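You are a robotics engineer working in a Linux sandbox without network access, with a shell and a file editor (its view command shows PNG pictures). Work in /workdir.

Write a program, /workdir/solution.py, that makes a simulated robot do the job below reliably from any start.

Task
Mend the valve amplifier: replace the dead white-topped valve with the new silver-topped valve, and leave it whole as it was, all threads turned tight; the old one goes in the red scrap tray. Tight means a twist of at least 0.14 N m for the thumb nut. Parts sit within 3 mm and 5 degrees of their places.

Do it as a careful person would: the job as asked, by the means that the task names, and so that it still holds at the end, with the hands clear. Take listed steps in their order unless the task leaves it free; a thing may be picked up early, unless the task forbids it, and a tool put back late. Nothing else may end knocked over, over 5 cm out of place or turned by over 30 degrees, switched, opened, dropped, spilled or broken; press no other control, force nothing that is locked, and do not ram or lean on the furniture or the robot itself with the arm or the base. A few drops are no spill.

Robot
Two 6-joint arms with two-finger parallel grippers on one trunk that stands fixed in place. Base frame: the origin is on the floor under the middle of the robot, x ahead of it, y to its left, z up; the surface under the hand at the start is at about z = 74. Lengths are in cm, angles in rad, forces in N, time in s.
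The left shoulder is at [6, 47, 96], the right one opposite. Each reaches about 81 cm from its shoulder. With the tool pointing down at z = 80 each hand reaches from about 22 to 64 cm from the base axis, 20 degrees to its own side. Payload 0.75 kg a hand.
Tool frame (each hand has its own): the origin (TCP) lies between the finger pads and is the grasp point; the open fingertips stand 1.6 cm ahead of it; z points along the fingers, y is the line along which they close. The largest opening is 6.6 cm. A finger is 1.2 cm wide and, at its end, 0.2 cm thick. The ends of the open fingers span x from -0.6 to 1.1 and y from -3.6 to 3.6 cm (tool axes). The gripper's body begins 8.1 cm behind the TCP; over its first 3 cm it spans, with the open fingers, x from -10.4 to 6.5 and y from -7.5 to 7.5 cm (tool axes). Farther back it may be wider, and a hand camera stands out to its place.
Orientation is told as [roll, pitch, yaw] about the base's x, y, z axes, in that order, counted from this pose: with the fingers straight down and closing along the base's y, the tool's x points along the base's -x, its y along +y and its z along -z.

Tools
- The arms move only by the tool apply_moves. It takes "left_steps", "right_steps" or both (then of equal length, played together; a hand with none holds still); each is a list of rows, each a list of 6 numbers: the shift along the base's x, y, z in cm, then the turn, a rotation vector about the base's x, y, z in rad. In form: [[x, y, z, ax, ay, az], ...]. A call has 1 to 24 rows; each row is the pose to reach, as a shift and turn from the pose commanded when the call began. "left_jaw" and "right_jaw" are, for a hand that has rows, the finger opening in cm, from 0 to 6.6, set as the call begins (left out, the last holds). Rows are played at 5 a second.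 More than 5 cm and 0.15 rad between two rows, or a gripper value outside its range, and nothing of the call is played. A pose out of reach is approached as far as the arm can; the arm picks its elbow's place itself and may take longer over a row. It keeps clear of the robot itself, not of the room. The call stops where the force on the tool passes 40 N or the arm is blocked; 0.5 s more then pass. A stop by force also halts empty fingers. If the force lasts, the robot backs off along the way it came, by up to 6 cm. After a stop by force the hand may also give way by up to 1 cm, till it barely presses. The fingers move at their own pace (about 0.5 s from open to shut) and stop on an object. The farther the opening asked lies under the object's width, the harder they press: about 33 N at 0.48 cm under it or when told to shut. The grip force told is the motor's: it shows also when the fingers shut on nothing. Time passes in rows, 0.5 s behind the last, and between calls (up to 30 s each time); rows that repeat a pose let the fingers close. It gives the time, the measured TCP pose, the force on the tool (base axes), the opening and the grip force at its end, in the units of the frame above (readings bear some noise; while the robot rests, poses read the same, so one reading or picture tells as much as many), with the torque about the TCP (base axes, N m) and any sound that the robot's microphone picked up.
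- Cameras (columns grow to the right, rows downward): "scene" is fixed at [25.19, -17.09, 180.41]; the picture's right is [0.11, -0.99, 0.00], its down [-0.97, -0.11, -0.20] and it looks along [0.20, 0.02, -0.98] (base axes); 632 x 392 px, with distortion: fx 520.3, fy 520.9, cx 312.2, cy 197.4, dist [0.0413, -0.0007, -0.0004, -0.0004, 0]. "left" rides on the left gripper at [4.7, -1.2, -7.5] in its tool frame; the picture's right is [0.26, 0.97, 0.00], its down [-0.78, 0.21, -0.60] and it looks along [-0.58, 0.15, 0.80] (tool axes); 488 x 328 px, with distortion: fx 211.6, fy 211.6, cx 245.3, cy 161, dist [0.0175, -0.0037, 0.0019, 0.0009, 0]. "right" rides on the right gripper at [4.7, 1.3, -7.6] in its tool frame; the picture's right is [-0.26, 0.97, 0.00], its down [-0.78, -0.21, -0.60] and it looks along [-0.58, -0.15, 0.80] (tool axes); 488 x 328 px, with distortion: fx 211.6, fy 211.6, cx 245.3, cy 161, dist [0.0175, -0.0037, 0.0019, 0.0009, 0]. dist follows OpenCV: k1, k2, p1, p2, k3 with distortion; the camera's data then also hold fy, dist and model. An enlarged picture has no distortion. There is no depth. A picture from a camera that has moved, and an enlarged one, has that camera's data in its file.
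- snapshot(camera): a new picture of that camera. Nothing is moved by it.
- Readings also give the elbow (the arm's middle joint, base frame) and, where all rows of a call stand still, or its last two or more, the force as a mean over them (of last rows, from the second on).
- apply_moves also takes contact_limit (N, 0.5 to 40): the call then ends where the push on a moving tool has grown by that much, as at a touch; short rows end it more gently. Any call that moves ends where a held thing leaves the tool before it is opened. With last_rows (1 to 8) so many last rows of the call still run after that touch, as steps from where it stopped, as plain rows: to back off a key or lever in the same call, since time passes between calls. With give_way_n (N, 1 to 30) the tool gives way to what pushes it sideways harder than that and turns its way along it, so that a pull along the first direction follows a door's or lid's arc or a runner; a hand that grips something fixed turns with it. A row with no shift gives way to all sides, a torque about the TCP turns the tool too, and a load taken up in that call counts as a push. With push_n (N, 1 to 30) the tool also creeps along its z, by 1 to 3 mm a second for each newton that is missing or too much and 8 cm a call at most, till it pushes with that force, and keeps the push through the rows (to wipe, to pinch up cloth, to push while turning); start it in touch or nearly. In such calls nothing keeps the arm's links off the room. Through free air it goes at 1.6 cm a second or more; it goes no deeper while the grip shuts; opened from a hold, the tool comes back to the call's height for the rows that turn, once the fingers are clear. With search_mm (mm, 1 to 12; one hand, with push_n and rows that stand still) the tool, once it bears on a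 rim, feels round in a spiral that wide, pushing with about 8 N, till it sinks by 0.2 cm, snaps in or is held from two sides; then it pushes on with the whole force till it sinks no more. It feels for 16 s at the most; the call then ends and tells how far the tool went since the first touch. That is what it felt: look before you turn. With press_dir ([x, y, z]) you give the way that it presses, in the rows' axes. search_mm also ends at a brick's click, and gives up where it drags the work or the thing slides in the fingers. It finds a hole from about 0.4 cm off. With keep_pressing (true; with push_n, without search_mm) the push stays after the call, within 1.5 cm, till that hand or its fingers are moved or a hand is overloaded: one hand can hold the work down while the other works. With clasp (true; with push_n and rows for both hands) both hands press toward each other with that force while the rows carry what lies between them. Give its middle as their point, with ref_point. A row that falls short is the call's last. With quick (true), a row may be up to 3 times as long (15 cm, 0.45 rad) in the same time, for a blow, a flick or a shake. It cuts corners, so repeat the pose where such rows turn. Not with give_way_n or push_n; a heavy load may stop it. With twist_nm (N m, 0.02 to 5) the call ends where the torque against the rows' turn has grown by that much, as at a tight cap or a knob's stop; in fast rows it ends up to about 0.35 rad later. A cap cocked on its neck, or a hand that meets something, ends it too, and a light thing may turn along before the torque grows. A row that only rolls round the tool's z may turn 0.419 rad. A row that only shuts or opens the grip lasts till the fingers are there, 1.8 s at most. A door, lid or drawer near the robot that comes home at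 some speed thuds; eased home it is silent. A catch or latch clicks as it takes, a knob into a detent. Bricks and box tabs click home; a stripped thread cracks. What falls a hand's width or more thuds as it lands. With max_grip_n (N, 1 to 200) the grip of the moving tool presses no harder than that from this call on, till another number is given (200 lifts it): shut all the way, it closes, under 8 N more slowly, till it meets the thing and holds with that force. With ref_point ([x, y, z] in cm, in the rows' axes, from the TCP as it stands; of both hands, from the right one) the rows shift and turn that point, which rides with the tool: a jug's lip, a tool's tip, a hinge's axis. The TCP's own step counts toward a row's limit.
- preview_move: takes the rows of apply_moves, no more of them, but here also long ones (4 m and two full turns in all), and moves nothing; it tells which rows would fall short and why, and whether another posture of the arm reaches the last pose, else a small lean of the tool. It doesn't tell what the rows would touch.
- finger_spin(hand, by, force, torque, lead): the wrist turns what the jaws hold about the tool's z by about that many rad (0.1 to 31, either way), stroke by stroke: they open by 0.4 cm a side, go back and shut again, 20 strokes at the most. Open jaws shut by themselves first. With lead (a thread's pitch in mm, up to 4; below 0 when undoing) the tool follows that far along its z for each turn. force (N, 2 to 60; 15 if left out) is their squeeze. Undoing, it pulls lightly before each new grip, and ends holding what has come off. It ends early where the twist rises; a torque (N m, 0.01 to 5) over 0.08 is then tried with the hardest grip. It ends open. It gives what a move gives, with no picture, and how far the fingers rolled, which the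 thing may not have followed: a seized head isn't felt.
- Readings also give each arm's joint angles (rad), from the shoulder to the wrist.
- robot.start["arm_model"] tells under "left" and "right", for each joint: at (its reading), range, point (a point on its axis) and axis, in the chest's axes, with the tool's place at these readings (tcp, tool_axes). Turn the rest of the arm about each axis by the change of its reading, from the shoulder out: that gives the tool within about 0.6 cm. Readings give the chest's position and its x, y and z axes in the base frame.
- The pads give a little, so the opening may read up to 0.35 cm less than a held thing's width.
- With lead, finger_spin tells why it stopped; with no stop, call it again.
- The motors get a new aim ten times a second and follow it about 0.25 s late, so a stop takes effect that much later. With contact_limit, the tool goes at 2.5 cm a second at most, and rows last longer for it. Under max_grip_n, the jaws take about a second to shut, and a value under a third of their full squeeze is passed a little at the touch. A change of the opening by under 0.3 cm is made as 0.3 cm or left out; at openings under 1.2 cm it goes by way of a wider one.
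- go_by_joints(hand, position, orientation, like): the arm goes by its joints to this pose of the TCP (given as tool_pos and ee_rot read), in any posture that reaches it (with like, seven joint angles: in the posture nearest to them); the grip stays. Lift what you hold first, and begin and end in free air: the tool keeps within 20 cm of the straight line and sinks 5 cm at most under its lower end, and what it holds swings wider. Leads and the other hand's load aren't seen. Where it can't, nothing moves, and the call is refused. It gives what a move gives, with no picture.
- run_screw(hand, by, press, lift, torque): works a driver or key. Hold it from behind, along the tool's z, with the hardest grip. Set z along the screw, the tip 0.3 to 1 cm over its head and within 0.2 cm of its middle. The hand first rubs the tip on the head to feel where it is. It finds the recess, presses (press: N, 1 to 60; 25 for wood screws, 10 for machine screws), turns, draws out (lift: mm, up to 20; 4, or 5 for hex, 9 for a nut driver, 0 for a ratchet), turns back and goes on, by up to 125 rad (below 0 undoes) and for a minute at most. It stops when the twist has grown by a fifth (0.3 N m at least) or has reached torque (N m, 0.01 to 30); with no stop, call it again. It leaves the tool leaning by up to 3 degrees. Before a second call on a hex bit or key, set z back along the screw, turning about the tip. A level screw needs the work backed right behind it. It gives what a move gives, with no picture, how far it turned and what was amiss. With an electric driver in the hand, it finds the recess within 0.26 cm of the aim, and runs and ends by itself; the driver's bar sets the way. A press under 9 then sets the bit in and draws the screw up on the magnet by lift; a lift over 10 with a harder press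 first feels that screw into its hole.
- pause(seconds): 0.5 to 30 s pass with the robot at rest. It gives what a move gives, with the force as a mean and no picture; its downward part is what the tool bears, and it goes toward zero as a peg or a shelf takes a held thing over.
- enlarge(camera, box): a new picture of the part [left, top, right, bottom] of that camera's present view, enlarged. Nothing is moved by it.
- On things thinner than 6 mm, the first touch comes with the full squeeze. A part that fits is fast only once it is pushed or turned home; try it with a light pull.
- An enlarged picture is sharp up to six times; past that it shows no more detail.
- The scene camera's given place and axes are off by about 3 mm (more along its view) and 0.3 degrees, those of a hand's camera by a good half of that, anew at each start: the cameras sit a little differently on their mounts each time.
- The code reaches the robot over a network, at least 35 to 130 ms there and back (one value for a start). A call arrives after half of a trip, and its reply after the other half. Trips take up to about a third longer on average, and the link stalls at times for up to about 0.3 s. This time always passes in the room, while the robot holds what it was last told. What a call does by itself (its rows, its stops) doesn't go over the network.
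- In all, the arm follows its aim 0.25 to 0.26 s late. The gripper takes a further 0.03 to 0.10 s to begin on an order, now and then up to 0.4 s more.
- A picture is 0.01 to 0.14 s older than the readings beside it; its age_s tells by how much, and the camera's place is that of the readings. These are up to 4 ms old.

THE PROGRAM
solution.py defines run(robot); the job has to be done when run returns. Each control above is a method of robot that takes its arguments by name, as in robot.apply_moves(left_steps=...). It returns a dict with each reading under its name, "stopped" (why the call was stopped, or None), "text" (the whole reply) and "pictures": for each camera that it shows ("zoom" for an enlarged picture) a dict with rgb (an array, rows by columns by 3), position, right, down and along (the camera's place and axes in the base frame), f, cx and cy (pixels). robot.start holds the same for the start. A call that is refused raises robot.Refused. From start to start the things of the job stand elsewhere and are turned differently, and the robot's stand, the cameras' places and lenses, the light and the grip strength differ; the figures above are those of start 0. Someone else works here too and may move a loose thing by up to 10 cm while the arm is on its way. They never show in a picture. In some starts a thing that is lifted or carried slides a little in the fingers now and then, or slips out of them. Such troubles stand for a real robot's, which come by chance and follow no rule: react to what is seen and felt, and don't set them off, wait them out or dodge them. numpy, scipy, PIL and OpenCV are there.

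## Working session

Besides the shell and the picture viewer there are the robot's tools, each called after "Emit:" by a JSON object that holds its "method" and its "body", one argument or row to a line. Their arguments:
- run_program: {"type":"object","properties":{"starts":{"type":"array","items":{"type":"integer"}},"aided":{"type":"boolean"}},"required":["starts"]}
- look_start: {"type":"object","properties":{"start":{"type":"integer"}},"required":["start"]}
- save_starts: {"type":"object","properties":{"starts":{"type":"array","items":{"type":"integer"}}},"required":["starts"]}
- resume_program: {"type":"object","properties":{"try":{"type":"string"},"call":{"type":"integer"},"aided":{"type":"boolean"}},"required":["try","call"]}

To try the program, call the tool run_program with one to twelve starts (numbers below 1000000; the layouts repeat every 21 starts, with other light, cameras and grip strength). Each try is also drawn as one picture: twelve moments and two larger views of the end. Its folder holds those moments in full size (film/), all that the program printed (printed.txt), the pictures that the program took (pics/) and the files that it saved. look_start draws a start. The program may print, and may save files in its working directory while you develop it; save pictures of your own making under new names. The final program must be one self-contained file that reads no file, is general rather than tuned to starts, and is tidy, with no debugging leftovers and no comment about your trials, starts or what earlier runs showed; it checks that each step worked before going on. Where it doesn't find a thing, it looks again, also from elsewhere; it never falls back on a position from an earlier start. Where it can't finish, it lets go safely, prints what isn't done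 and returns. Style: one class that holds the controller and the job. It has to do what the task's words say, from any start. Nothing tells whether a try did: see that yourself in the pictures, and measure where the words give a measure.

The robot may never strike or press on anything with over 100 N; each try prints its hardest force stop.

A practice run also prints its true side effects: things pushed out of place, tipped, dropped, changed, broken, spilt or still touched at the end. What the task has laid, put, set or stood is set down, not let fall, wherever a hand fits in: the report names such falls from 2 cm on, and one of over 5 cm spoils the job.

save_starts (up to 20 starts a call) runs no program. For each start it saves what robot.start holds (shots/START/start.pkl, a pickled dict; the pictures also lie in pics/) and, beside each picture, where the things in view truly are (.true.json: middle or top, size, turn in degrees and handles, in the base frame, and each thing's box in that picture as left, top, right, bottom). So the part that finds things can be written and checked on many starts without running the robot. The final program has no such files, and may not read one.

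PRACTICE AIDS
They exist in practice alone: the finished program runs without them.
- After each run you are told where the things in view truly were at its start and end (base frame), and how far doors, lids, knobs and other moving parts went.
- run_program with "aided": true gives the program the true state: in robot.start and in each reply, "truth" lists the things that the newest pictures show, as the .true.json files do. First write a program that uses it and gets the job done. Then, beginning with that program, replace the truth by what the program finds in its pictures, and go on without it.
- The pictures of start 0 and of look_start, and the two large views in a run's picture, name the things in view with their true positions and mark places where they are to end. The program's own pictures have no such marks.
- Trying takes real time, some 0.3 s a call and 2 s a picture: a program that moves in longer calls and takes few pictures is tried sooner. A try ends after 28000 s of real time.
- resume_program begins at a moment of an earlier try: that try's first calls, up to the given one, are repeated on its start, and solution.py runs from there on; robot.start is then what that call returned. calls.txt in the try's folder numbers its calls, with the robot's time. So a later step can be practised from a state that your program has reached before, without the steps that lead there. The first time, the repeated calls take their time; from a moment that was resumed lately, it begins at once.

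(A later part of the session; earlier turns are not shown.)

```bash
cd /workdir; cat src/a_geometry.py src/b_shapes.py src/c_models.py
```

```text
"""Mend the valve amplifier.

The amplifier is taken apart from the top (thumb nuts, cage, caps, retainer), the dead valve is laid in
the scrap tray, the new valve is stood up in the wooden block and plugged in, and all is put back.

The arms are soft and read their pose some degrees wrong, so edge models of the parts are fitted to the
hand cameras' pictures: the amplifier tells where a hand truly is, and a held part how it sits in the
fingers. Lengths are in cm, angles in rad, forces in N; poses are 4 x 4 matrices.
"""
from contextlib import suppress
from functools import lru_cache
from itertools import product, takewhile
from types import SimpleNamespace as Record

import cv2
import numpy as np
from scipy.spatial import ConvexHull
from scipy.spatial.transform import Rotation

# ---------------------------------------------------------------------------------------------- geometry

EX, EY, EZ = np.eye(3)
DOWN = np.diag([-1., 1., -1.])
norm = np.linalg.norm


def unit(v):
    return v / np.maximum(norm(v, axis=-1, keepdims=True), 1e-9)


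def rot(v):
    return cv2.Rodrigues(np.array(v, float))[0]


def rvec(R):
    return Rotation.from_matrix(R).as_rotvec()


def wrapped(angle, period=2 * np.pi):
    return (angle + period / 2) % period - period / 2


def pose(p=(0, 0, 0), R=np.eye(3)):
    T = np.eye(4)
    T[:3, :3], T[:3, 3] = R, p
    return T


def turned(yaw):
    return pose(R=rot(yaw * EZ))


def inv(T):
    return pose(-T[:3, :3].T @ T[:3, 3], T[:3, :3].T)


def moved(T, points):
    return np.asarray(points, float) @ T[:3, :3].T + T[:3, 3]


def gap(goal, T):
    """Shift and rotation vector, in the outer axes, that take T to goal."""
    return np.r_[goal[:3, 3] - T[:3, 3], rvec(goal[:3, :3] @ T[:3, :3].T)]


def shifted(T, step):
    return pose(T[:3, 3] + step[:3], T[:3, :3] if len(step) == 3 else rot(step[3:]) @ T[:3, :3])


def nudged(T, step, about):
    """T after a shift and a turn about a point, all in T's own axes."""
    R = rot(step[3:])
    return T @ pose(about + step[:3] - R @ about, R)


def offset(T, origin, about):
    """The step by which nudged takes origin to T."""
    D = inv(origin) @ T
    return np.r_[moved(D, about) - about, rvec(D[:3, :3])]


def tilt(T):
    return np.arccos(np.clip(T[2, 2], -1, 1))


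def headings(count):
    return np.arange(count) * 2 * np.pi / count


def square(radius, step):
    """Level offsets that fill a square."""
    ticks = np.arange(-round(radius / step), round(radius / step) + 1) * step
    return np.array(list(product(ticks, ticks, [0])))


# ------------------------------------------------------------------------------------------------ shapes
# A piece is a pair of edge samples and the planes of a convex solid (or None). An edge sample is a row:
# point, tangent, the normals of the two faces that meet there, rounding radius, whether it shows as a
# crease, spacing, and the number of its solid. A sample without normals is the side of a round rod.

NO_EDGES = np.zeros((0, 16))


def samples(points, tangent, first, second, rounding, crease, spacing):
    E = np.full((len(points), 16), -1.)
    E[:, :3], E[:, 3:6], E[:, 6:9], E[:, 9:12] = points, tangent, first, second
    E[:, 12:15] = rounding, crease, spacing
    return E


def line(a, b, first, second, rounding=0, crease=True, step=.25):
    a, b = np.array(a, float), np.array(b, float)
    count = max(2, round(norm(b - a) / step))
    points = a + np.outer((np.arange(count) + .5) / count, b - a)
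    return samples(points, unit(b - a), first, second, rounding, crease, norm(b - a) / count)


def circle(count, axis=EZ, span=(0, 2 * np.pi)):
    angle = span[0] + (np.arange(count) + .5) * (span[1] - span[0]) / count
    across = np.roll(np.abs(axis), 1)
    return np.outer(np.cos(angle), across) + np.outer(np.sin(angle), np.roll(across, 1))


def ring(centre, radius, count, face=EZ, rounding=0, crease=True, flat=False, span=(0, 2 * np.pi)):
    out = circle(count, face, span)
    return samples(np.array(centre) + out * (radius - rounding) - face * rounding, np.cross(face, out), face,
                   face if flat else out, rounding, crease, radius * (span[1] - span[0]) / count)


def marks(*edges):
    return [(np.vstack(edges), None)]


def hull(points):
    return [(NO_EDGES, np.unique(ConvexHull(points).equations.round(6), axis=0))]


def solid(low, high):
    return [(NO_EDGES, np.c_[np.vstack([np.eye(3), -np.eye(3)]), np.r_[np.negative(high), low]])]


def box(low, high, rounding=0, corner=0, crease=False, bottom=False, upright=True, step=.25):
    (x0, y0, z0), (x1, y1, z1), r, c = low, high, rounding, max(corner, rounding)
    E = []
    for z, face in [(z1 - r, EZ)] + [(z0 + r, -EZ)] * bottom:
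        E += [line([x, y0 + c, z], [x, y1 - c, z], face, side, r, crease, step)
              for x, side in ((x0 + r, -EX), (x1 - r, EX))]
        E += [line([x0 + c, y, z], [x1 - c, y, z], face, side, r, crease, step)
              for y, side in ((y0 + r, -EY), (y1 - r, EY))]
    if upright:
        E += [line([x, y, z0 + r + .1], [x, y, z1 - r - .1], first, second, c, False, step)
              for x, first in ((x0 + c, -EX), (x1 - c, EX)) for y, second in ((y0 + c, -EY), (y1 - c, EY))]
    return [(np.vstack(E), solid(low, high)[0][1])]


def rod(foot, radius, length, axis=EZ, rounding=0, crease=True, top=0, bottom=0, step=.25):
    """A round rod; top and bottom are the numbers of samples round its ends."""
    foot, E = np.array(foot, float), [NO_EDGES]
    if top:
        E.append(ring(foot + axis * length, radius, top, axis, rounding, crease))
    if bottom:
        E.append(ring(foot, radius, bottom, -axis, 0, False))
    if step:
        E += [line(foot + axis * .05, foot + axis * (length - rounding - .05), 0, 0, side * radius, False, step)
              for side in (1, -1)]
    normals = np.vstack([circle(12, axis), axis, -axis])
    return [(np.vstack(E), np.c_[normals, -normals @ foot - np.r_[np.full(12, radius), length, 0]])]


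def ball(centre, radius, count):
    height, angle = np.linspace(-.95, .95, count)[:, None], np.arange(count) * 2.39996
    tangents = np.c_[np.sqrt(1 - height ** 2) * np.c_[np.cos(angle), np.sin(angle)], height]
    return marks(samples(np.tile(centre, (count, 1)), tangents, 0, 0, radius, False, 8 * radius / count))


def placed(pieces, T):
    out = []
    for E, planes in pieces:
        E = E.copy()
        E[:, :12] = (E[:, :12].reshape(-1, 3) @ T[:3, :3].T).reshape(-1, 12)
        E[:, :3] += T[:3, 3]
        out.append((E, None if planes is None else planes @ inv(T)))
    return out


def shape(pieces):
    edges, solids = [NO_EDGES], []
    for E, planes in pieces:
        edges.append(E.copy())
        edges[-1][:, 15] = -1 if planes is None else len(solids)
        solids += [] if planes is None else [planes]
    return Record(pieces=pieces, edges=np.vstack(edges), planes=np.vstack(solids + [np.zeros((0, 4))]),
                  starts=np.cumsum([0] + [len(planes) for planes in solids[:-1]]))


def distance(body, points):
    """How far each point at least is from the solids of a shape; below 0 inside."""
    return np.maximum.reduceat(points @ body.planes[:, :3].T + body.planes[:, 3], body.starts, axis=1).min(1)


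def pierce(body, points, rays, grow=0):
    """How far along each ray, from 0 to 1, it leaves each solid of a shape; 0 where it misses the solid."""
    if not len(body.planes):
        return np.zeros((len(points), 1))
    height, slope = points @ body.planes[:, :3].T + body.planes[:, 3] - grow, rays @ body.planes[:, :3].T
    cut = -height / np.where(np.abs(slope) < 1e-9, 1e-9, slope)
    enter = np.maximum.reduceat(np.where(slope <= -1e-9, cut, 0), body.starts, axis=1)
    leave = np.minimum.reduceat(np.where(slope > -1e-9, cut, 1), body.starts, axis=1).clip(0, 1)
    return np.where(np.maximum(enter, 0) < leave, leave, 0)


def hidden(body, points, eye, grow, owner=-1):
    """Which points the solids of a shape hide from an eye; a point's own solid does not count."""
    hit = pierce(body, points, eye - points, grow) > 0
    return (hit & (np.reshape(owner, (-1, 1)) != np.arange(hit.shape[1]))).any(1)


def on_top(body, points):
    """The points, each at the height of the highest solid of a shape there, or on the table."""
    return np.c_[points[:, :2], 20 * pierce(body, points * [1, 1, 0], 20 * EZ).max(1)]


def skin(low, high, step=2):
    """Points on the faces of a box."""
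    ticks = [np.linspace(a, b, int(np.ceil((b - a) / step)) + 1) for a, b in zip(low, high)]
    points = np.array(list(product(*ticks)))
    return points[(np.isclose(points, low) | np.isclose(points, high)).any(1)]


# ------------------------------------------------------------------------------------------------ models
# The bench frame lies on the table under the middle of the cage, with y along the cage and the knobs
# toward -x. A part's own frame lies in the middle of the face that it is seated on.

NUT_Y, CAP_Y, VALVE_Y = 7.8, 5.6, 2.4
DECK_Z, SOCKET_Z, RETAINER_Z, CAP_Z, NUT_Z, BLOCK_Z = 3.8, 4.2, 11.02, 11.32, 13.5, 2.26
PINS = circle(8, span=(-np.pi / 8, 15 * np.pi / 8)) * .87


def chassis():
    pieces = (box([-4.02, -13, 0], [9.52, 13, DECK_Z], .32)
              + marks(line([-4.03, -12.5, 3.685], [-4.03, 12.5, 3.685], -EX, -EX))
              + box([5.24, 3.4, DECK_Z], [7.76, 11, 9.49]) + solid([4.2, 4.3, DECK_Z], [9.1, 10.2, 9])
              + box([5.24, -11.19, DECK_Z], [7.76, -5.22, 8.3]) + solid([4.2, -10.8, DECK_Z], [9.1, -5.9, 7.8])
              + rod([6.81, -.79, DECK_Z], 1.26, 4.76, rounding=.05, top=24))
    for y in (1.8, 6.2):
        pieces += rod([-4.02, y, 2.54], .84, 1.13, -EX, .08, False, top=20)
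    for side in (1, -1):
        pieces += marks(line([-4.03, side * 12.82, .7], [-4.03, side * 12.82, 3.1], -EX, -EX))
        for y, radius, shoulder, pin, tip in ((CAP_Y, .45, RETAINER_Z, .23, 12.5), (NUT_Y, .4, 13.3, .25, 14.65)):
            pieces += rod([0, side * y, DECK_Z], radius, shoulder - DECK_Z, top=14, step=.5)
            pieces += rod([0, side * y, shoulder], pin, tip - shoulder - .15, step=.2)
            pieces += marks(ring([0, side * y, tip], .14, 10, flat=True))
        socket = np.array([0, side * VALVE_Y, SOCKET_Z])
        pieces += rod(socket - .4 * EZ, 1.67, .4, rounding=.05, top=32, step=0)
        pieces += marks(ring(socket, .4, 16, flat=True), *[ring(socket + pin, .15, 6, flat=True) for pin in PINS])
    return pieces


def retainer():
    (edges, planes), = box([-1.8, -6.6, 0], [1.8, 6.6, .3], corner=1, bottom=True, upright=False, step=.2)
    corners = [ring([x, y, z], 1, 6, face, crease=False, span=(k * np.pi / 2, (k + 1) * np.pi / 2))
               for k, (x, y) in enumerate([(.8, 5.6), (-.8, 5.6), (-.8, -5.6), (.8, -5.6)])
               for z, face in ((.3, EZ), (0, -EZ))]
    holes = [ring([0, side * y, .3], radius, count, flat=True)
             for y, radius, count in ((VALVE_Y, 1.03, 24), (CAP_Y, .3, 12)) for side in (1, -1)]
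    return [(np.vstack([edges] + corners + holes), planes)]


def valve():
    return (rod([0, 0, 0], 1.48, 2, rounding=.03, top=32, bottom=32, step=.2) + rod([0, 0, 2], 1.41, 3.7, step=.3)
            + ball([0, 0, 5.77], 1.41, 48) + rod([0, 0, 5.7], .8, 1.1, step=0)
            + rod([0, 0, 0], .39, 1.4, -EZ, .15, False, top=12))


def tray():
    rim = marks(line([4.5, -5.7, 2.8], [4.5, 5.7, 2.8], EZ, EZ), line([-3.7, 6.5, 2.8], [3.7, 6.5, 2.8], EZ, EZ))
    half = rim + solid([4.2, -6.4, 0], [4.4, 6.4, 2.7]) + solid([-4.4, 6.2, 0], [4.4, 6.4, 2.7])
    return half + placed(half, turned(np.pi)) + solid([-4.2, -6.2, 0], [4.2, 6.2, .38])


def nut():
    hub = marks(*[ring([0, 0, z], radius, count, -EZ) for z, radius, count in ((0, .68, 20), (.42, 1.07, 32))],
                ring([0, 0, 0], .27, 16, -EZ, flat=True), ring([0, 0, 1.46], .27, 16, flat=True))
    return rod([0, 0, .42], 1.07, 1.04, rounding=.05, top=32, step=.15) + rod([0, 0, 0], .68, .42, step=.15) + hub


def cap():
    return (rod([0, 0, 0], .75, 1.53, crease=False, top=24, bottom=24, step=.12)
            + marks(ring([0, 0, 1.68], .6, 20), ring([0, 0, 0], .28, 16, -EZ, flat=True)))


def resting(sort, slant):
    """A thing's pose on the table when its z axis slants so far toward x, with its spot over the origin."""
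    T = pose(R=rot(slant * EY)) @ pose(-sort.spot * EZ)
    return shifted(T, -moved(T, sort.shape.edges[:, :3])[:, 2].min() * EZ)


def kind(name, pieces, **traits):
    """A sort of thing. Its traits:
    clear: the share of its outline that shows even in a poor picture; folds: its symmetry about z, 0 if round;
    slants, propped: the angles of its z axis in which it rests by itself, the usual one first, and against a thing;
    colour: its chroma, or None if it is just dark; spot, size: where on its axis, and how widely, that shows;
    level: how high over the table that is when it rests;
    width, opening: how wide it is in the fingers, and how far they open for it;
    hold, waist: how high the fingers take it from above and from the side;
    entry, started, guided: how high over its seat it meets its guide, is surely on it, and is clear of it;
    mouth: its point that meets the guide; askew: how far the tool may lean from its grip.
    """
    body, entry = shape(pieces), traits.get('entry', 0)
    points = np.c_[body.edges[::3, :3], np.abs(body.edges[::3, 12])]
    middle = (points[:, :3].min(0) + points[:, :3].max(0)) / 2
    sort = Record(**{'clear': .48, 'folds': 0, 'slants': (0,), 'propped': (), 'spot': 0, 'started': entry - .28,
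                     'guided': entry, 'mouth': np.zeros(3), 'askew': .02, **traits}, name=name, shape=body,
                  points=points, middle=middle, span=(norm(points[:, :3] - middle, axis=1) + points[:, 3]).max())
    sort.rests = [resting(sort, slant) if slant else pose() for slant in sort.slants + sort.propped]
    return sort


CHASSIS = chassis()
NUT = kind('thumb nut', nut(), slants=(0, .75, np.pi / 2, np.pi), clear=.38, colour=(.22, -1), spot=.95, size=1,
           level=1.3, width=2.1, opening=3.3, hold=1.5, waist=.95, entry=1.15, askew=.22)
CAP = kind('cap', cap(), slants=(0, np.pi / 2, np.pi), clear=.38, colour=(-.5, .55), spot=.8, size=.75, level=1.2,
           width=1.3, opening=2.8, hold=1.5, waist=.8, entry=1.18)
CAGE = kind('cage', box([-2.8, -9, 0], [2.8, 9, 9.7], corner=.37, bottom=True)
            + marks(*[ring([0, y, 9.7], .31, 12, flat=True) for y in (NUT_Y, -NUT_Y)]), slants=(0, np.pi / 2),
            propped=(.45, -.45, 1.12, -1.12), clear=.55, folds=2, colour=None, spot=4.85, size=3, level=8, width=5.55,
            opening=6.6, hold=7.4, entry=1.35, guided=10.85, mouth=9.5 * EZ)
RETAINER = kind('retainer', retainer(), folds=2, colour=(.8, -.15), size=2, level=.3, width=3.5, opening=4.8, hold=1,
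                entry=1.48)
VALVE = kind('valve', valve(), slants=(np.pi / 2,), clear=.35, colour=(.25, -.04), spot=1, size=1.3, level=1.7,
             width=2.8, opening=4.3, hold=4.5, waist=3.3, entry=1.4, started=.92, mouth=-1.4 * EZ)
BLOCK = kind('wooden block', box([-2.38, -2.38, .63], [2.38, 2.38, BLOCK_Z], corner=.22, crease=True)
             + box([-2.39, -3.79, 0], [2.39, 3.79, .63], .05, bottom=True, upright=False)
             + marks(ring([0, 0, BLOCK_Z], 1.1, 32, flat=True)), folds=2, colour=(.38, -.5), size=2.4, level=2)
TRAY = kind('scrap tray', tray(), folds=2, colour=(1.1, 0), size=4, level=2)
AMPLIFIER = kind('amplifier', CHASSIS + placed(CAGE.shape.pieces, pose(DECK_Z * EZ)), folds=1, colour=None, size=3,
                 level=12)

# -------------------------------------------------------------------------------------------------- arms
# Poses of an arm are counted from its shoulder; side is 1 for the right arm and -1 for the left one.

SHOULDER, UPPER_ARM, FOREARM, WRIST = np.array([6., -47, 0]), np.array([5.955, 0, 30]), 30., 19.98
LOWEST = np.array([-2.9, -1.7, .6, -2.95, .3, -2.95])
HIGHEST = np.array([2.9, 1.15, 2.6, 2.95, 2.12, 2.95])
PAD, TIPS = .6 * EZ, pose(-.12 * EX)
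HAND_BOXES = (([-3, -7.5, -11.3], [3, 7.5, -8.1]), ([-3, -3, -23], [3, 3, -12]),
              ([-11.3, -2.4, -15.5], [-5.5, 2.4, -10]), ([4.3, -2.6, -9.6], [6.5, 2.6, -7.4]))
HAND_BODY = np.vstack([skin(*corners) for corners in HAND_BOXES])


def forward(q, side):
    """The tool's pose, and a point and the direction of each joint's axis."""
    T, points, axes = pose(), [], []
    links = (0 * EZ, 0 * EZ, UPPER_ARM, FOREARM * EZ, 0 * EZ, 0 * EZ)
    for link, axis, angle in zip(links, (side * EZ, EY, EY, side * EZ, EY, side * EZ), q):
        T = T @ pose(link, rot(axis * angle))
        points.append(T[:3, 3])
        axes.append(T[:3, :3] @ axis)
    return T @ pose(WRIST * EZ), np.array(points), np.array(axes)


def jacobian(q, side, point):
    """How a point of the tool shifts and turns with each joint."""
    T, points, axes = forward(q, side)
    return np.c_[np.cross(axes, moved(T, point) - points), axes].T


def inverse(T, side, straightest):
    """Joint angles for a pose. Where the elbow would be too straight, the tool leans about its pads."""
    pad, R, hand, upper = moved(T, PAD), T[:3, :3], WRIST + PAD[2], norm(UPPER_ARM)
    kink = np.arctan2(UPPER_ARM[0], UPPER_ARM[2])
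    reach = upper ** 2 + FOREARM ** 2 + 2 * upper * FOREARM * np.cos(straightest - kink)
    allowed = np.arccos(np.clip((pad @ pad + hand ** 2 - reach) / (2 * hand * norm(pad)), -1, 1))
    R = rot(unit(np.cross(R[:, 2], pad)) * max(0, np.arccos(R[:, 2] @ unit(pad)) - allowed)) @ R
    wrist = pad - hand * R[:, 2]
    heading = np.arctan2(wrist[1], wrist[0])
    elbow = kink + np.arccos(np.clip((wrist @ wrist - upper ** 2 - FOREARM ** 2) / (2 * upper * FOREARM), -1, 1))
    arm = UPPER_ARM + FOREARM * rot(elbow * EY)[:, 2]
    pitch = np.arctan2(norm(wrist[:2]), wrist[2]) - np.arctan2(arm[0], arm[2])
    M = (rot(heading * EZ) @ rot((pitch + elbow) * EY)).T @ R
    return np.array([side * heading, pitch, elbow, side * np.arctan2(M[1, 2], M[0, 2]),
                     np.arccos(np.clip(M[2, 2], -1, 1)), side * np.arctan2(M[2, 1], -M[2, 0])])


def within_range(q, slack=0.):
    return bool(np.all((np.array(q) > LOWEST - slack) & (np.array(q) < HIGHEST + slack)))


def burden(q, side):
    """How hard the hand's weight turns each joint, about 1 at most."""
    return -jacobian(q, side, -8 * EZ)[2] / [1, 50, 30, 12, 12, np.inf]


def lag(q, side, way):
    """How far past q a joint has to be aimed, for weight and friction, if it arrives going a given way."""
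    load = burden(q, side)
    friction = np.array([.0025, .004, .003, .0025, .004, .003]) + np.abs(load) * [0, .0125, .003, .001, .001, 0]
    return way * friction - load * [0, .02, .009, .002, .002, 0]


def finger_edges(width):
    ends = (([-.05, -.007, 1.672], [.7, -.007, 1.66]), ([-.207, .007, 1.527], [-1.462, .355, -2]),
            ([.829, .329, 1.55], [1.316, 1.308, -.8]))
    return shape(marks(*[line(*(np.array(pair) + width / 2 * EY) * [1, side, 1], EX - EZ, EX - EZ, step=.1)
                         for pair in ends for side in (1, -1)]))


def finger_solids(width):
    tip = [*product((-.24, .93), (-.08, .35), [1.76]), *product((-2.8, 2.4), (.42, 3.4), [-5.5])]
    root = [(x, y, z) for x, z in ((2.1, -3.3), (2.95, -4.3), (3.2, -6.8), (-2.8, -6.8), (-2.8, -5.5))
            for y in (.17, 3.4)]
    return [hull((np.array(corners) + width / 2 * EY) * [1, side, 1])[0] for corners in (tip, root) for side in (1, -1)]


@lru_cache(maxsize=16)
def hand_points(width):
    """Points on the hand, each with the room that it needs."""
    tip = np.array(list(product((-.16, .35, .85), (0, .27), [1.68], [0])))
    root = np.array(list(product((-2.7, 0, 2.9), (.4, 3.3), [-5.5], [.7])))
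    finger = np.linspace(tip, root, 10).reshape(-1, 4) + [0, width / 2, 0, 0]
    return np.vstack([finger, finger * [1, -1, 1, 1], np.c_[HAND_BODY, np.full(len(HAND_BODY), 1.2)]])


def lacking(T, width):
    """How far the tool has to be raised from T for its fingers to be above the table."""
    return max(0, -moved(T, hand_points(width)[:, :3])[:, 2].min())


def grip_pose(height, yaw, lean=0.):
    """The tool with its pads on the z axis, leaning about the line that they close along."""
    return pose(height * EZ, rot(yaw * EZ) @ DOWN @ rot(lean * EY)) @ pose(-PAD)
```

```bash
cd /workdir; cat src/e_control.py
```

```text
# ------------------------------------------------------------------------------------------------- robot
# A Kalman filter holds, for each arm, its joints' zero errors, their bending under weight, its shoulder's
# place and what is left over in the present posture, and last the amplifier's place and heading.

TABLE, BODY_X, COLUMN, NEAR_X, FAR_X = 74 * EZ, 12, 13, 24, 63
ARM_DOUBT = np.array([.012, .025, .03, .03, .04, .03, 0, .015, .015, .02, .03, 0, .4, .4, .3])
POSTURE_DOUBT = np.array([.003, .004, .005, .008, .008, .01])
COMPLIANCE = np.array([11, 3, 3, 13, 13, 0]) * 1e-5
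ROLL, HOVER, OVER = np.eye(6)[5], .6, pose(9.7 * EZ, rot(np.pi * EY))
STROKE, THREAD, LEAD, TIGHT, TOUCH = 2.88, 38., .0127, .14, 12


class Trouble(Exception):
    """A step did not go as it should."""


class Mender:
    def __init__(self, robot):
        self.robot, self.now = robot, robot.start
        self.state = np.zeros(46)
        self.cov = np.diag(np.r_[ARM_DOUBT, POSTURE_DOUBT, ARM_DOUBT, POSTURE_DOUBT, np.zeros(4)] ** 2)
        self.right, self.left = self.new_hand('right', 1), self.new_hand('left', -1)
        self.hands = self.right, self.left
        self.things, self.dead = {}, None
        self.add('cage', CAGE, pose(DECK_Z * EZ))
        self.add('retainer', RETAINER, pose(RETAINER_Z * EZ))
        for name, side in ('right', -1), ('left', 1):
            self.add(name + ' nut', NUT, pose([0, side * NUT_Y, NUT_Z]))
            self.add(name + ' cap', CAP, pose([0, side * CAP_Y, CAP_Z]))
            self.add(name + ' valve', VALVE, pose([0, side * VALVE_Y, SOCKET_Z]))
        for name, sort in ('block', BLOCK), ('tray', TRAY), ('new valve', VALVE):
            self.add(name, sort)

    def add(self, name, sort, seat=None):
        """A thing has a pose T, which is None while it is held or missing; then last tells where it was.

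        Of a nut, screwed tells by what angle it is on its thread.
        """
        self.things[name] = Record(name=name, sort=sort, seat=seat, T=seat, fitted=seat is not None, last=None,
                                   unrest=.04, screwed=THREAD)

    def holder(self, thing):
        return next((hand for hand in self.hands if hand.held is thing), None)

    def by_top(self, thing):
        """Whether a thing is a valve that is held from above."""
        return thing.sort is VALVE and self.right.held is thing and tilt(self.right.grip) > 2.6

    def new_hand(self, name, side):
        picture = self.now['pictures'][name]
        read = pose(self.now[name + '_tool_pos'],
                    Rotation.from_euler('xyz', self.now[name + '_ee_rot']).as_matrix() @ DOWN)
        return Record(name=name, side=side, slot=0 if side > 0 else 21,
                      shoulder=SHOULDER * [1, side, 1] + self.now['chest position'],
                      mount=inv(read) @ camera_pose(picture), f=picture['f'], cast=colour_cast(picture['rgb']),
                      c=np.array([picture['cx'], picture['cy']]), size=np.array(picture['rgb'].shape[1::-1]),
                      command=None, way=np.zeros(6), adrift=True, held=None, taken=None, grip=None, balked=[])

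    # ------------------------------------------------------------------------------- where the hands are

    def joints(self, hand):
        return np.delete(self.now[hand.name + '_joint angles'], 2)

    def width(self, hand):
        return self.now[hand.name + '_grip_width']

    def bench(self, state=None):
        """The bench frame in the robot's base frame."""
        state = self.state if state is None else state
        return pose(TABLE + state[42:45]) @ turned(state[45])

    def errors(self, hand, q, state):
        """An arm's shoulder in the bench frame, and how far its joints truly are from their readings q."""
        own = state[hand.slot:hand.slot + 21]
        return (inv(self.bench(state)) @ pose(hand.shoulder + own[12:15]),
                own[:6] + own[6:12] * burden(q, hand.side) + own[15:])

    def where(self, hand, q=None, state=None):
        """The tool's true pose in the bench frame."""
        q = self.joints(hand) if q is None else q
        shoulder, bend = self.errors(hand, q, self.state if state is None else state)
        return shoulder @ forward(q + bend, hand.side)[0]

    def solve(self, hand, goal):
        """The joint readings with which the tool is truly at goal."""
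        q = self.joints(hand)
        for _ in range(3):
            shoulder, bend = self.errors(hand, q, self.state)
            q = inverse(inv(shoulder) @ goal, hand.side, LOWEST[2] + .02 + bend[2]) - bend
        return q

    def forget_posture(self, hand, turn):
        """Let the errors that belong to one posture fade, after the joints have turned so far."""
        keep, fresh, span = np.ones(46), np.zeros(46), slice(hand.slot + 15, hand.slot + 21)
        keep[span], fresh[span] = np.exp(-turn / .5), POSTURE_DOUBT ** 2
        self.state = self.state * keep
        self.cov = self.cov * np.outer(keep, keep) + np.diag(fresh * (1 - keep ** 2))

    # -------------------------------------------------------------------------------------------- moving

    def act(self, control, **arguments):
        before = [self.joints(hand) for hand in self.hands]
        self.now = getattr(self.robot, control)(**arguments)
        for hand, q in zip(self.hands, before):
            self.forget_posture(hand, norm(self.joints(hand) - q))
            if self.now['stopped']:
                self.lose_command(hand)

    def lose_command(self, hand):
        """After a stop the commanded poses of both hands are the measured ones."""
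        hand.command, hand.way, hand.adrift = self.joints(hand), np.zeros(6), True

    def eased(self, hand):
        """The command with which an arm stays as it is; aimed past its friction, it would creep on."""
        if not (hand.adrift or hand.way.any()):
            return hand.command
        q, hand.way = self.joints(hand), np.zeros(6)
        return q + lag(q, hand.side, 0)

    def anchor(self, hand):
        """Command the pose that a hand is in, so that later rows count from a known command."""
        command = self.eased(hand)
        T = forward(command, hand.side)[0]
        self.act('go_by_joints', hand=hand.name, position=list(T[:3, 3] + hand.shoulder),
                 orientation=list(Rotation.from_matrix(T[:3, :3] @ DOWN).as_euler('xyz')),
                 like=list(np.insert(command, 2, 0)))
        if not self.now['stopped']:
            hand.command, hand.adrift = command, False

    def play(self, hand, commands, jaw=None):
        """Send joint commands as rows, split where they are too long."""
        rows, last = [], hand.command
        for command in commands:
            step = gap(forward(command, hand.side)[0], forward(last, hand.side)[0])
            rolls_only = np.allclose(command[:5], last[:5])
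            parts = abs(command[5] - last[5]) / .4 if rolls_only else max(norm(step[:3]) / 4.5, norm(step[3:]) / .135)
            rows += list(np.linspace(last, command, int(parts) + 2)[1:])
            last = command
        options = {} if jaw is None else {hand.name + '_jaw': jaw}
        for first in range(0, len(rows), 24):
            batch, origin = rows[first:first + 24], forward(hand.command, hand.side)[0]
            options[hand.name + '_steps'] = [list(gap(forward(row, hand.side)[0], origin)) for row in batch]
            self.act('apply_moves', **options)
            hand.command = batch[-1]
            if self.now['stopped'] or 'out of reach' in self.now['text']:
                self.lose_command(hand)
                if self.now['stopped'] or np.abs(hand.command - batch[-1]).max() > .1:
                    raise Trouble(f'the {hand.name} arm was stopped ({self.now["stopped"] or "out of reach"})')

    def follow(self, hand, path, jaw=None):
        """Take the joints along a path of readings, allowing for weight and friction."""
        commands, last = [], self.joints(hand)
        for q in path:
            moving = np.abs(q - last) > .0012
            hand.way, last = np.where(moving, np.sign(q - last), hand.way), np.where(moving, q, last)
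            commands.append(q + lag(q, hand.side, hand.way))
        self.play(hand, commands, jaw)

    def inch(self, hand, change, rows=2):
        """Turn some joints a little, while friction keeps the others exactly where they are."""
        q, moving = self.joints(hand), np.abs(change) > .0008
        way = np.where(moving, np.sign(change), hand.way)
        command = hand.command + lag(q, hand.side, way) - lag(q, hand.side, hand.way)
        hand.way = way
        self.play(hand, np.linspace(command, command + change * moving, rows + 1)[1:])

    def straight(self, hand, start, goal, pace):
        step = gap(goal, start)
        count = int(max(norm(step[:3]) / pace, norm(step[3:]) / min(.11, .06 * pace))) + 1
        return [self.solve(hand, shifted(start, step * (k + 1) / count)) for k in range(count)]

    def glide(self, hand, goal, pace=1.):
        """Move in a straight line, by pace cm a row."""
        path = self.straight(hand, self.where(hand), goal, pace)
        if not (within_range(path, .07) and np.abs(np.diff([self.joints(hand)] + path, axis=0)).max() < 1):
            raise Trouble(f'the {hand.name} arm cannot go straight there')
        self.follow(hand, path)

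    def rise(self, hand, height, pace=1.5):
        self.glide(hand, shifted(self.where(hand), height * EZ), pace)

    def set_jaw(self, hand, opening):
        self.play(hand, [self.eased(hand)] * 2, jaw=opening)

    def roll(self, hand, angle):
        """Turn the last joint by an angle."""
        self.play(hand, [hand.command + ROLL * angle])

    # ------------------------------------------------------------------------------------------ planning

    def scene(self, without=None, small=True):
        """The shape of all that is known to stand on the bench, or of all but the small round parts."""
        return shape(CHASSIS + [piece for thing in self.things.values()
                                if thing.T is not None and thing is not without and (small or thing.sort.folds)
                                for piece in placed(thing.sort.shape.pieces, thing.T)])

    def other_hand(self, hand):
        other = self.left if hand is self.right else self.right
        body = [solid(*corners)[0] for corners in HAND_BOXES]
        return placed(finger_solids(self.width(other)) + body, self.where(other))

    def clearance(self, points, T, scene):
        """The room to spare round some points of a hand at T; there is none at the robot's own body."""
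        spots, room = moved(T, points[:, :3]), points[:, 3]
        under, (x, y, _) = (spots[:, 2] - room).min() + .3, moved(self.bench(), spots).T
        if under < 0 or x.min() < BODY_X or np.hypot(x - SHOULDER[0], np.abs(y) + SHOULDER[1]).min() < COLUMN:
            return -1
        return min(under, (distance(scene, spots) - room).min())

    def swings(self, hand, start, goal):
        """Paths of the joints between two poses: with the tool going straight, and with each joint turning evenly."""
        first, last = self.joints(hand) if start is None else self.solve(hand, start), self.solve(hand, goal)
        ends = [self.where(hand, q)[:3, 3] for q in (first, last)]
        arc = np.linspace(first, last, int(max(norm(ends[1] - ends[0]) / 3, np.abs(last - first).max() / .12)) + 2)
        yield [pose(place, self.where(hand, q)[:3, :3]) for place, q in zip(np.linspace(*ends, len(arc)), arc)], arc
        yield [self.where(hand, q) for q in arc], arc

    def travel(self, hand, goal, jaw=None):
        """Go to a pose by a short way over whatever stands in between, and with a load by the lowest one.

        If the other hand is close by to begin with, it is enough to get no closer.
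        """
        if hand.adrift:
            self.anchor(hand)
        jaw = None if hand.held else jaw
        here, points = self.where(hand), hand_points(max(self.width(hand), jaw or 0))
        scene, other = self.scene(), shape(self.other_hand(hand))
        if hand.held:
            load = hand.held.sort.points
            points = np.vstack([points, np.c_[moved(hand.grip, load[:, :3]), load[:, 3]]])

        def apart(T):
            return (distance(other, moved(T, points[:, :3])) - points[:, 3]).min()

        least = min(1.4, apart(here) - .3)
        rises = (np.arange(0, max(1, 35 - T[2, 3]), 2.5) for T in (here, goal))
        heights, care = np.array([here[2, 3], goal[2, 3]]), 3 * bool(hand.held)
        for first, last in sorted(product(*rises), key=lambda rise: norm(rise) + care * max(heights + rise)):
            up, over = shifted(here, first * EZ), shifted(goal, last * EZ)
            for poses, arc in self.swings(hand, up if first else None, over):
                if all(self.clearance(points, T, scene) > 1.4 and apart(T) > least for T in poses):
                    swing = [self.solve(hand, T) for T in poses[1:]]
                    path = self.straight(hand, here, up, 2.5) * bool(first) + swing
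                    path += (swing[-1:] + self.straight(hand, over, goal, 2)) * bool(last)
                    if within_range(path, .07) and np.abs(swing - arc[1:]).max() < .6:
                        return self.follow(hand, path, jaw=jaw)
        raise Trouble(f'the {hand.name} arm has no free way')

    def effort(self, hand, T, opening, scene, lift=0., askew=.02):
        """How awkward it is to work at T and to go straight up from there; infinite if it cannot be done.

        Poses in which the hand has already had trouble count as awkward, so that it tries another way.
        """
        points, ahead = hand_points(opening), moved(self.bench() @ T, HAND_BODY)[:, 0]
        if ahead.min() < BODY_X + 2 or self.clearance(points, T, scene) < 0:
            return np.inf
        path = [self.solve(hand, shifted(T, height * EZ)) for height in (0, lift, lift + 4)]
        if not within_range(path, .04) or np.abs(path[2] - path[0]).max() > 1:
            return np.inf
        poses = [self.where(hand, q) for q in path]
        leaning = max(norm(gap(P, T)[3:]) for P in poses[:2])
        room = -1 if leaning > askew else min(self.clearance(points, P, scene) for P in poses)
        margins = (HIGHEST - path[0])[[1, 2, 4]]
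        cramped = max(0, .8 - room) + np.maximum([.1, .3, .1] - margins, 0) @ [20, 4, 20] + .1 * abs(path[0][5])
        troubles = sum(norm(gap(T, P) * [1, 1, .2, 12, 12, 12]) < 3 for P in hand.balked)
        return np.inf if room < 0 else 20 * leaning + cramped + .3 * max(0, ahead.max() - FAR_X) + 1.5 * troubles

    def plan(self, thing, grips, goals, hands):
        """The easiest hand, grip and goal for a thing, of grips and goals given with their own costs.

        A round thing arrives turned about its axis as suits the grip. Where the fingers reach below a thing,
        it is let go a little above its goal.
        """
        sort, scene, best = thing.sort, self.scene(without=thing), Record(cost=np.inf)

        def effort(hand, T, grip, give):
            short = lacking(T @ grip, sort.opening) * bool(give)
            return np.inf if short > give else short + self.effort(
                hand, shifted(T @ grip, short * EZ), sort.opening, scene, sort.guided * (T[2, 3] > 2), sort.askew)

        holder, goals = self.holder(thing), sorted(goals, key=lambda goal: goal[0])
        takes = [(cost + 3 * (hand is self.left), hand, grip) for hand in hands for cost, grip in grips]
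        if holder:
            takes = [(0, holder, inv(holder.grip)) for _, grip in grips if abs(tilt(grip) - tilt(holder.grip)) < .3][:1]
        for so_far, hand, grip in sorted(takes, key=lambda take: take[0]):
            if not holder and so_far < best.cost:
                so_far += effort(hand, thing.T, grip, 0)
            spin = turned(0 if sort.folds else wrapped(np.arctan2(grip[0, 1], grip[1, 1]), np.pi))
            for cost, goal in takewhile(lambda goal: so_far + goal[0] < best.cost - .1, goals):
                cost += so_far + effort(hand, goal @ spin, grip, 1)
                if cost < best.cost:
                    best = Record(cost=cost, hand=hand, grip=grip, goal=goal @ spin)
        return best

    def parking(self, thing, spot):
        """Free places on the table for a thing, each with a cost for lying off a spot or its mirror image.

        A long part stays the way round that it is on the amplifier, and may have to go farther for room.
        """
        sort, scene, places = thing.sort, self.scene(without=thing), []
        radius, yaws = (20, [0]) if sort.folds else (8, headings(8))
        for step, side, yaw in product(square(radius, 4), (1, -1), yaws):
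            T = pose(([*spot, 0] + step) * [1, side, 1]) @ turned(yaw) @ sort.rests[0]
            points = moved(T, sort.points[:, :3])
            if distance(scene, points).min() > 3 and moved(self.bench(), points)[:, 0].min() > NEAR_X:
                places.append((.3 * norm(step) + (side < 0), T))
        return places

    def in_front(self, x, y, z, yaw=0., lean=0.):
        """A pose of the tool given in the robot's base frame, leaning the way that its camera looks."""
        return inv(self.bench()) @ pose([x, y, z]) @ grip_pose(0, yaw, -lean)

    def stand_by(self, hand):
        self.travel(hand, self.in_front(27, -40 * hand.side, 104, .3 * hand.side), jaw=6.6)
```

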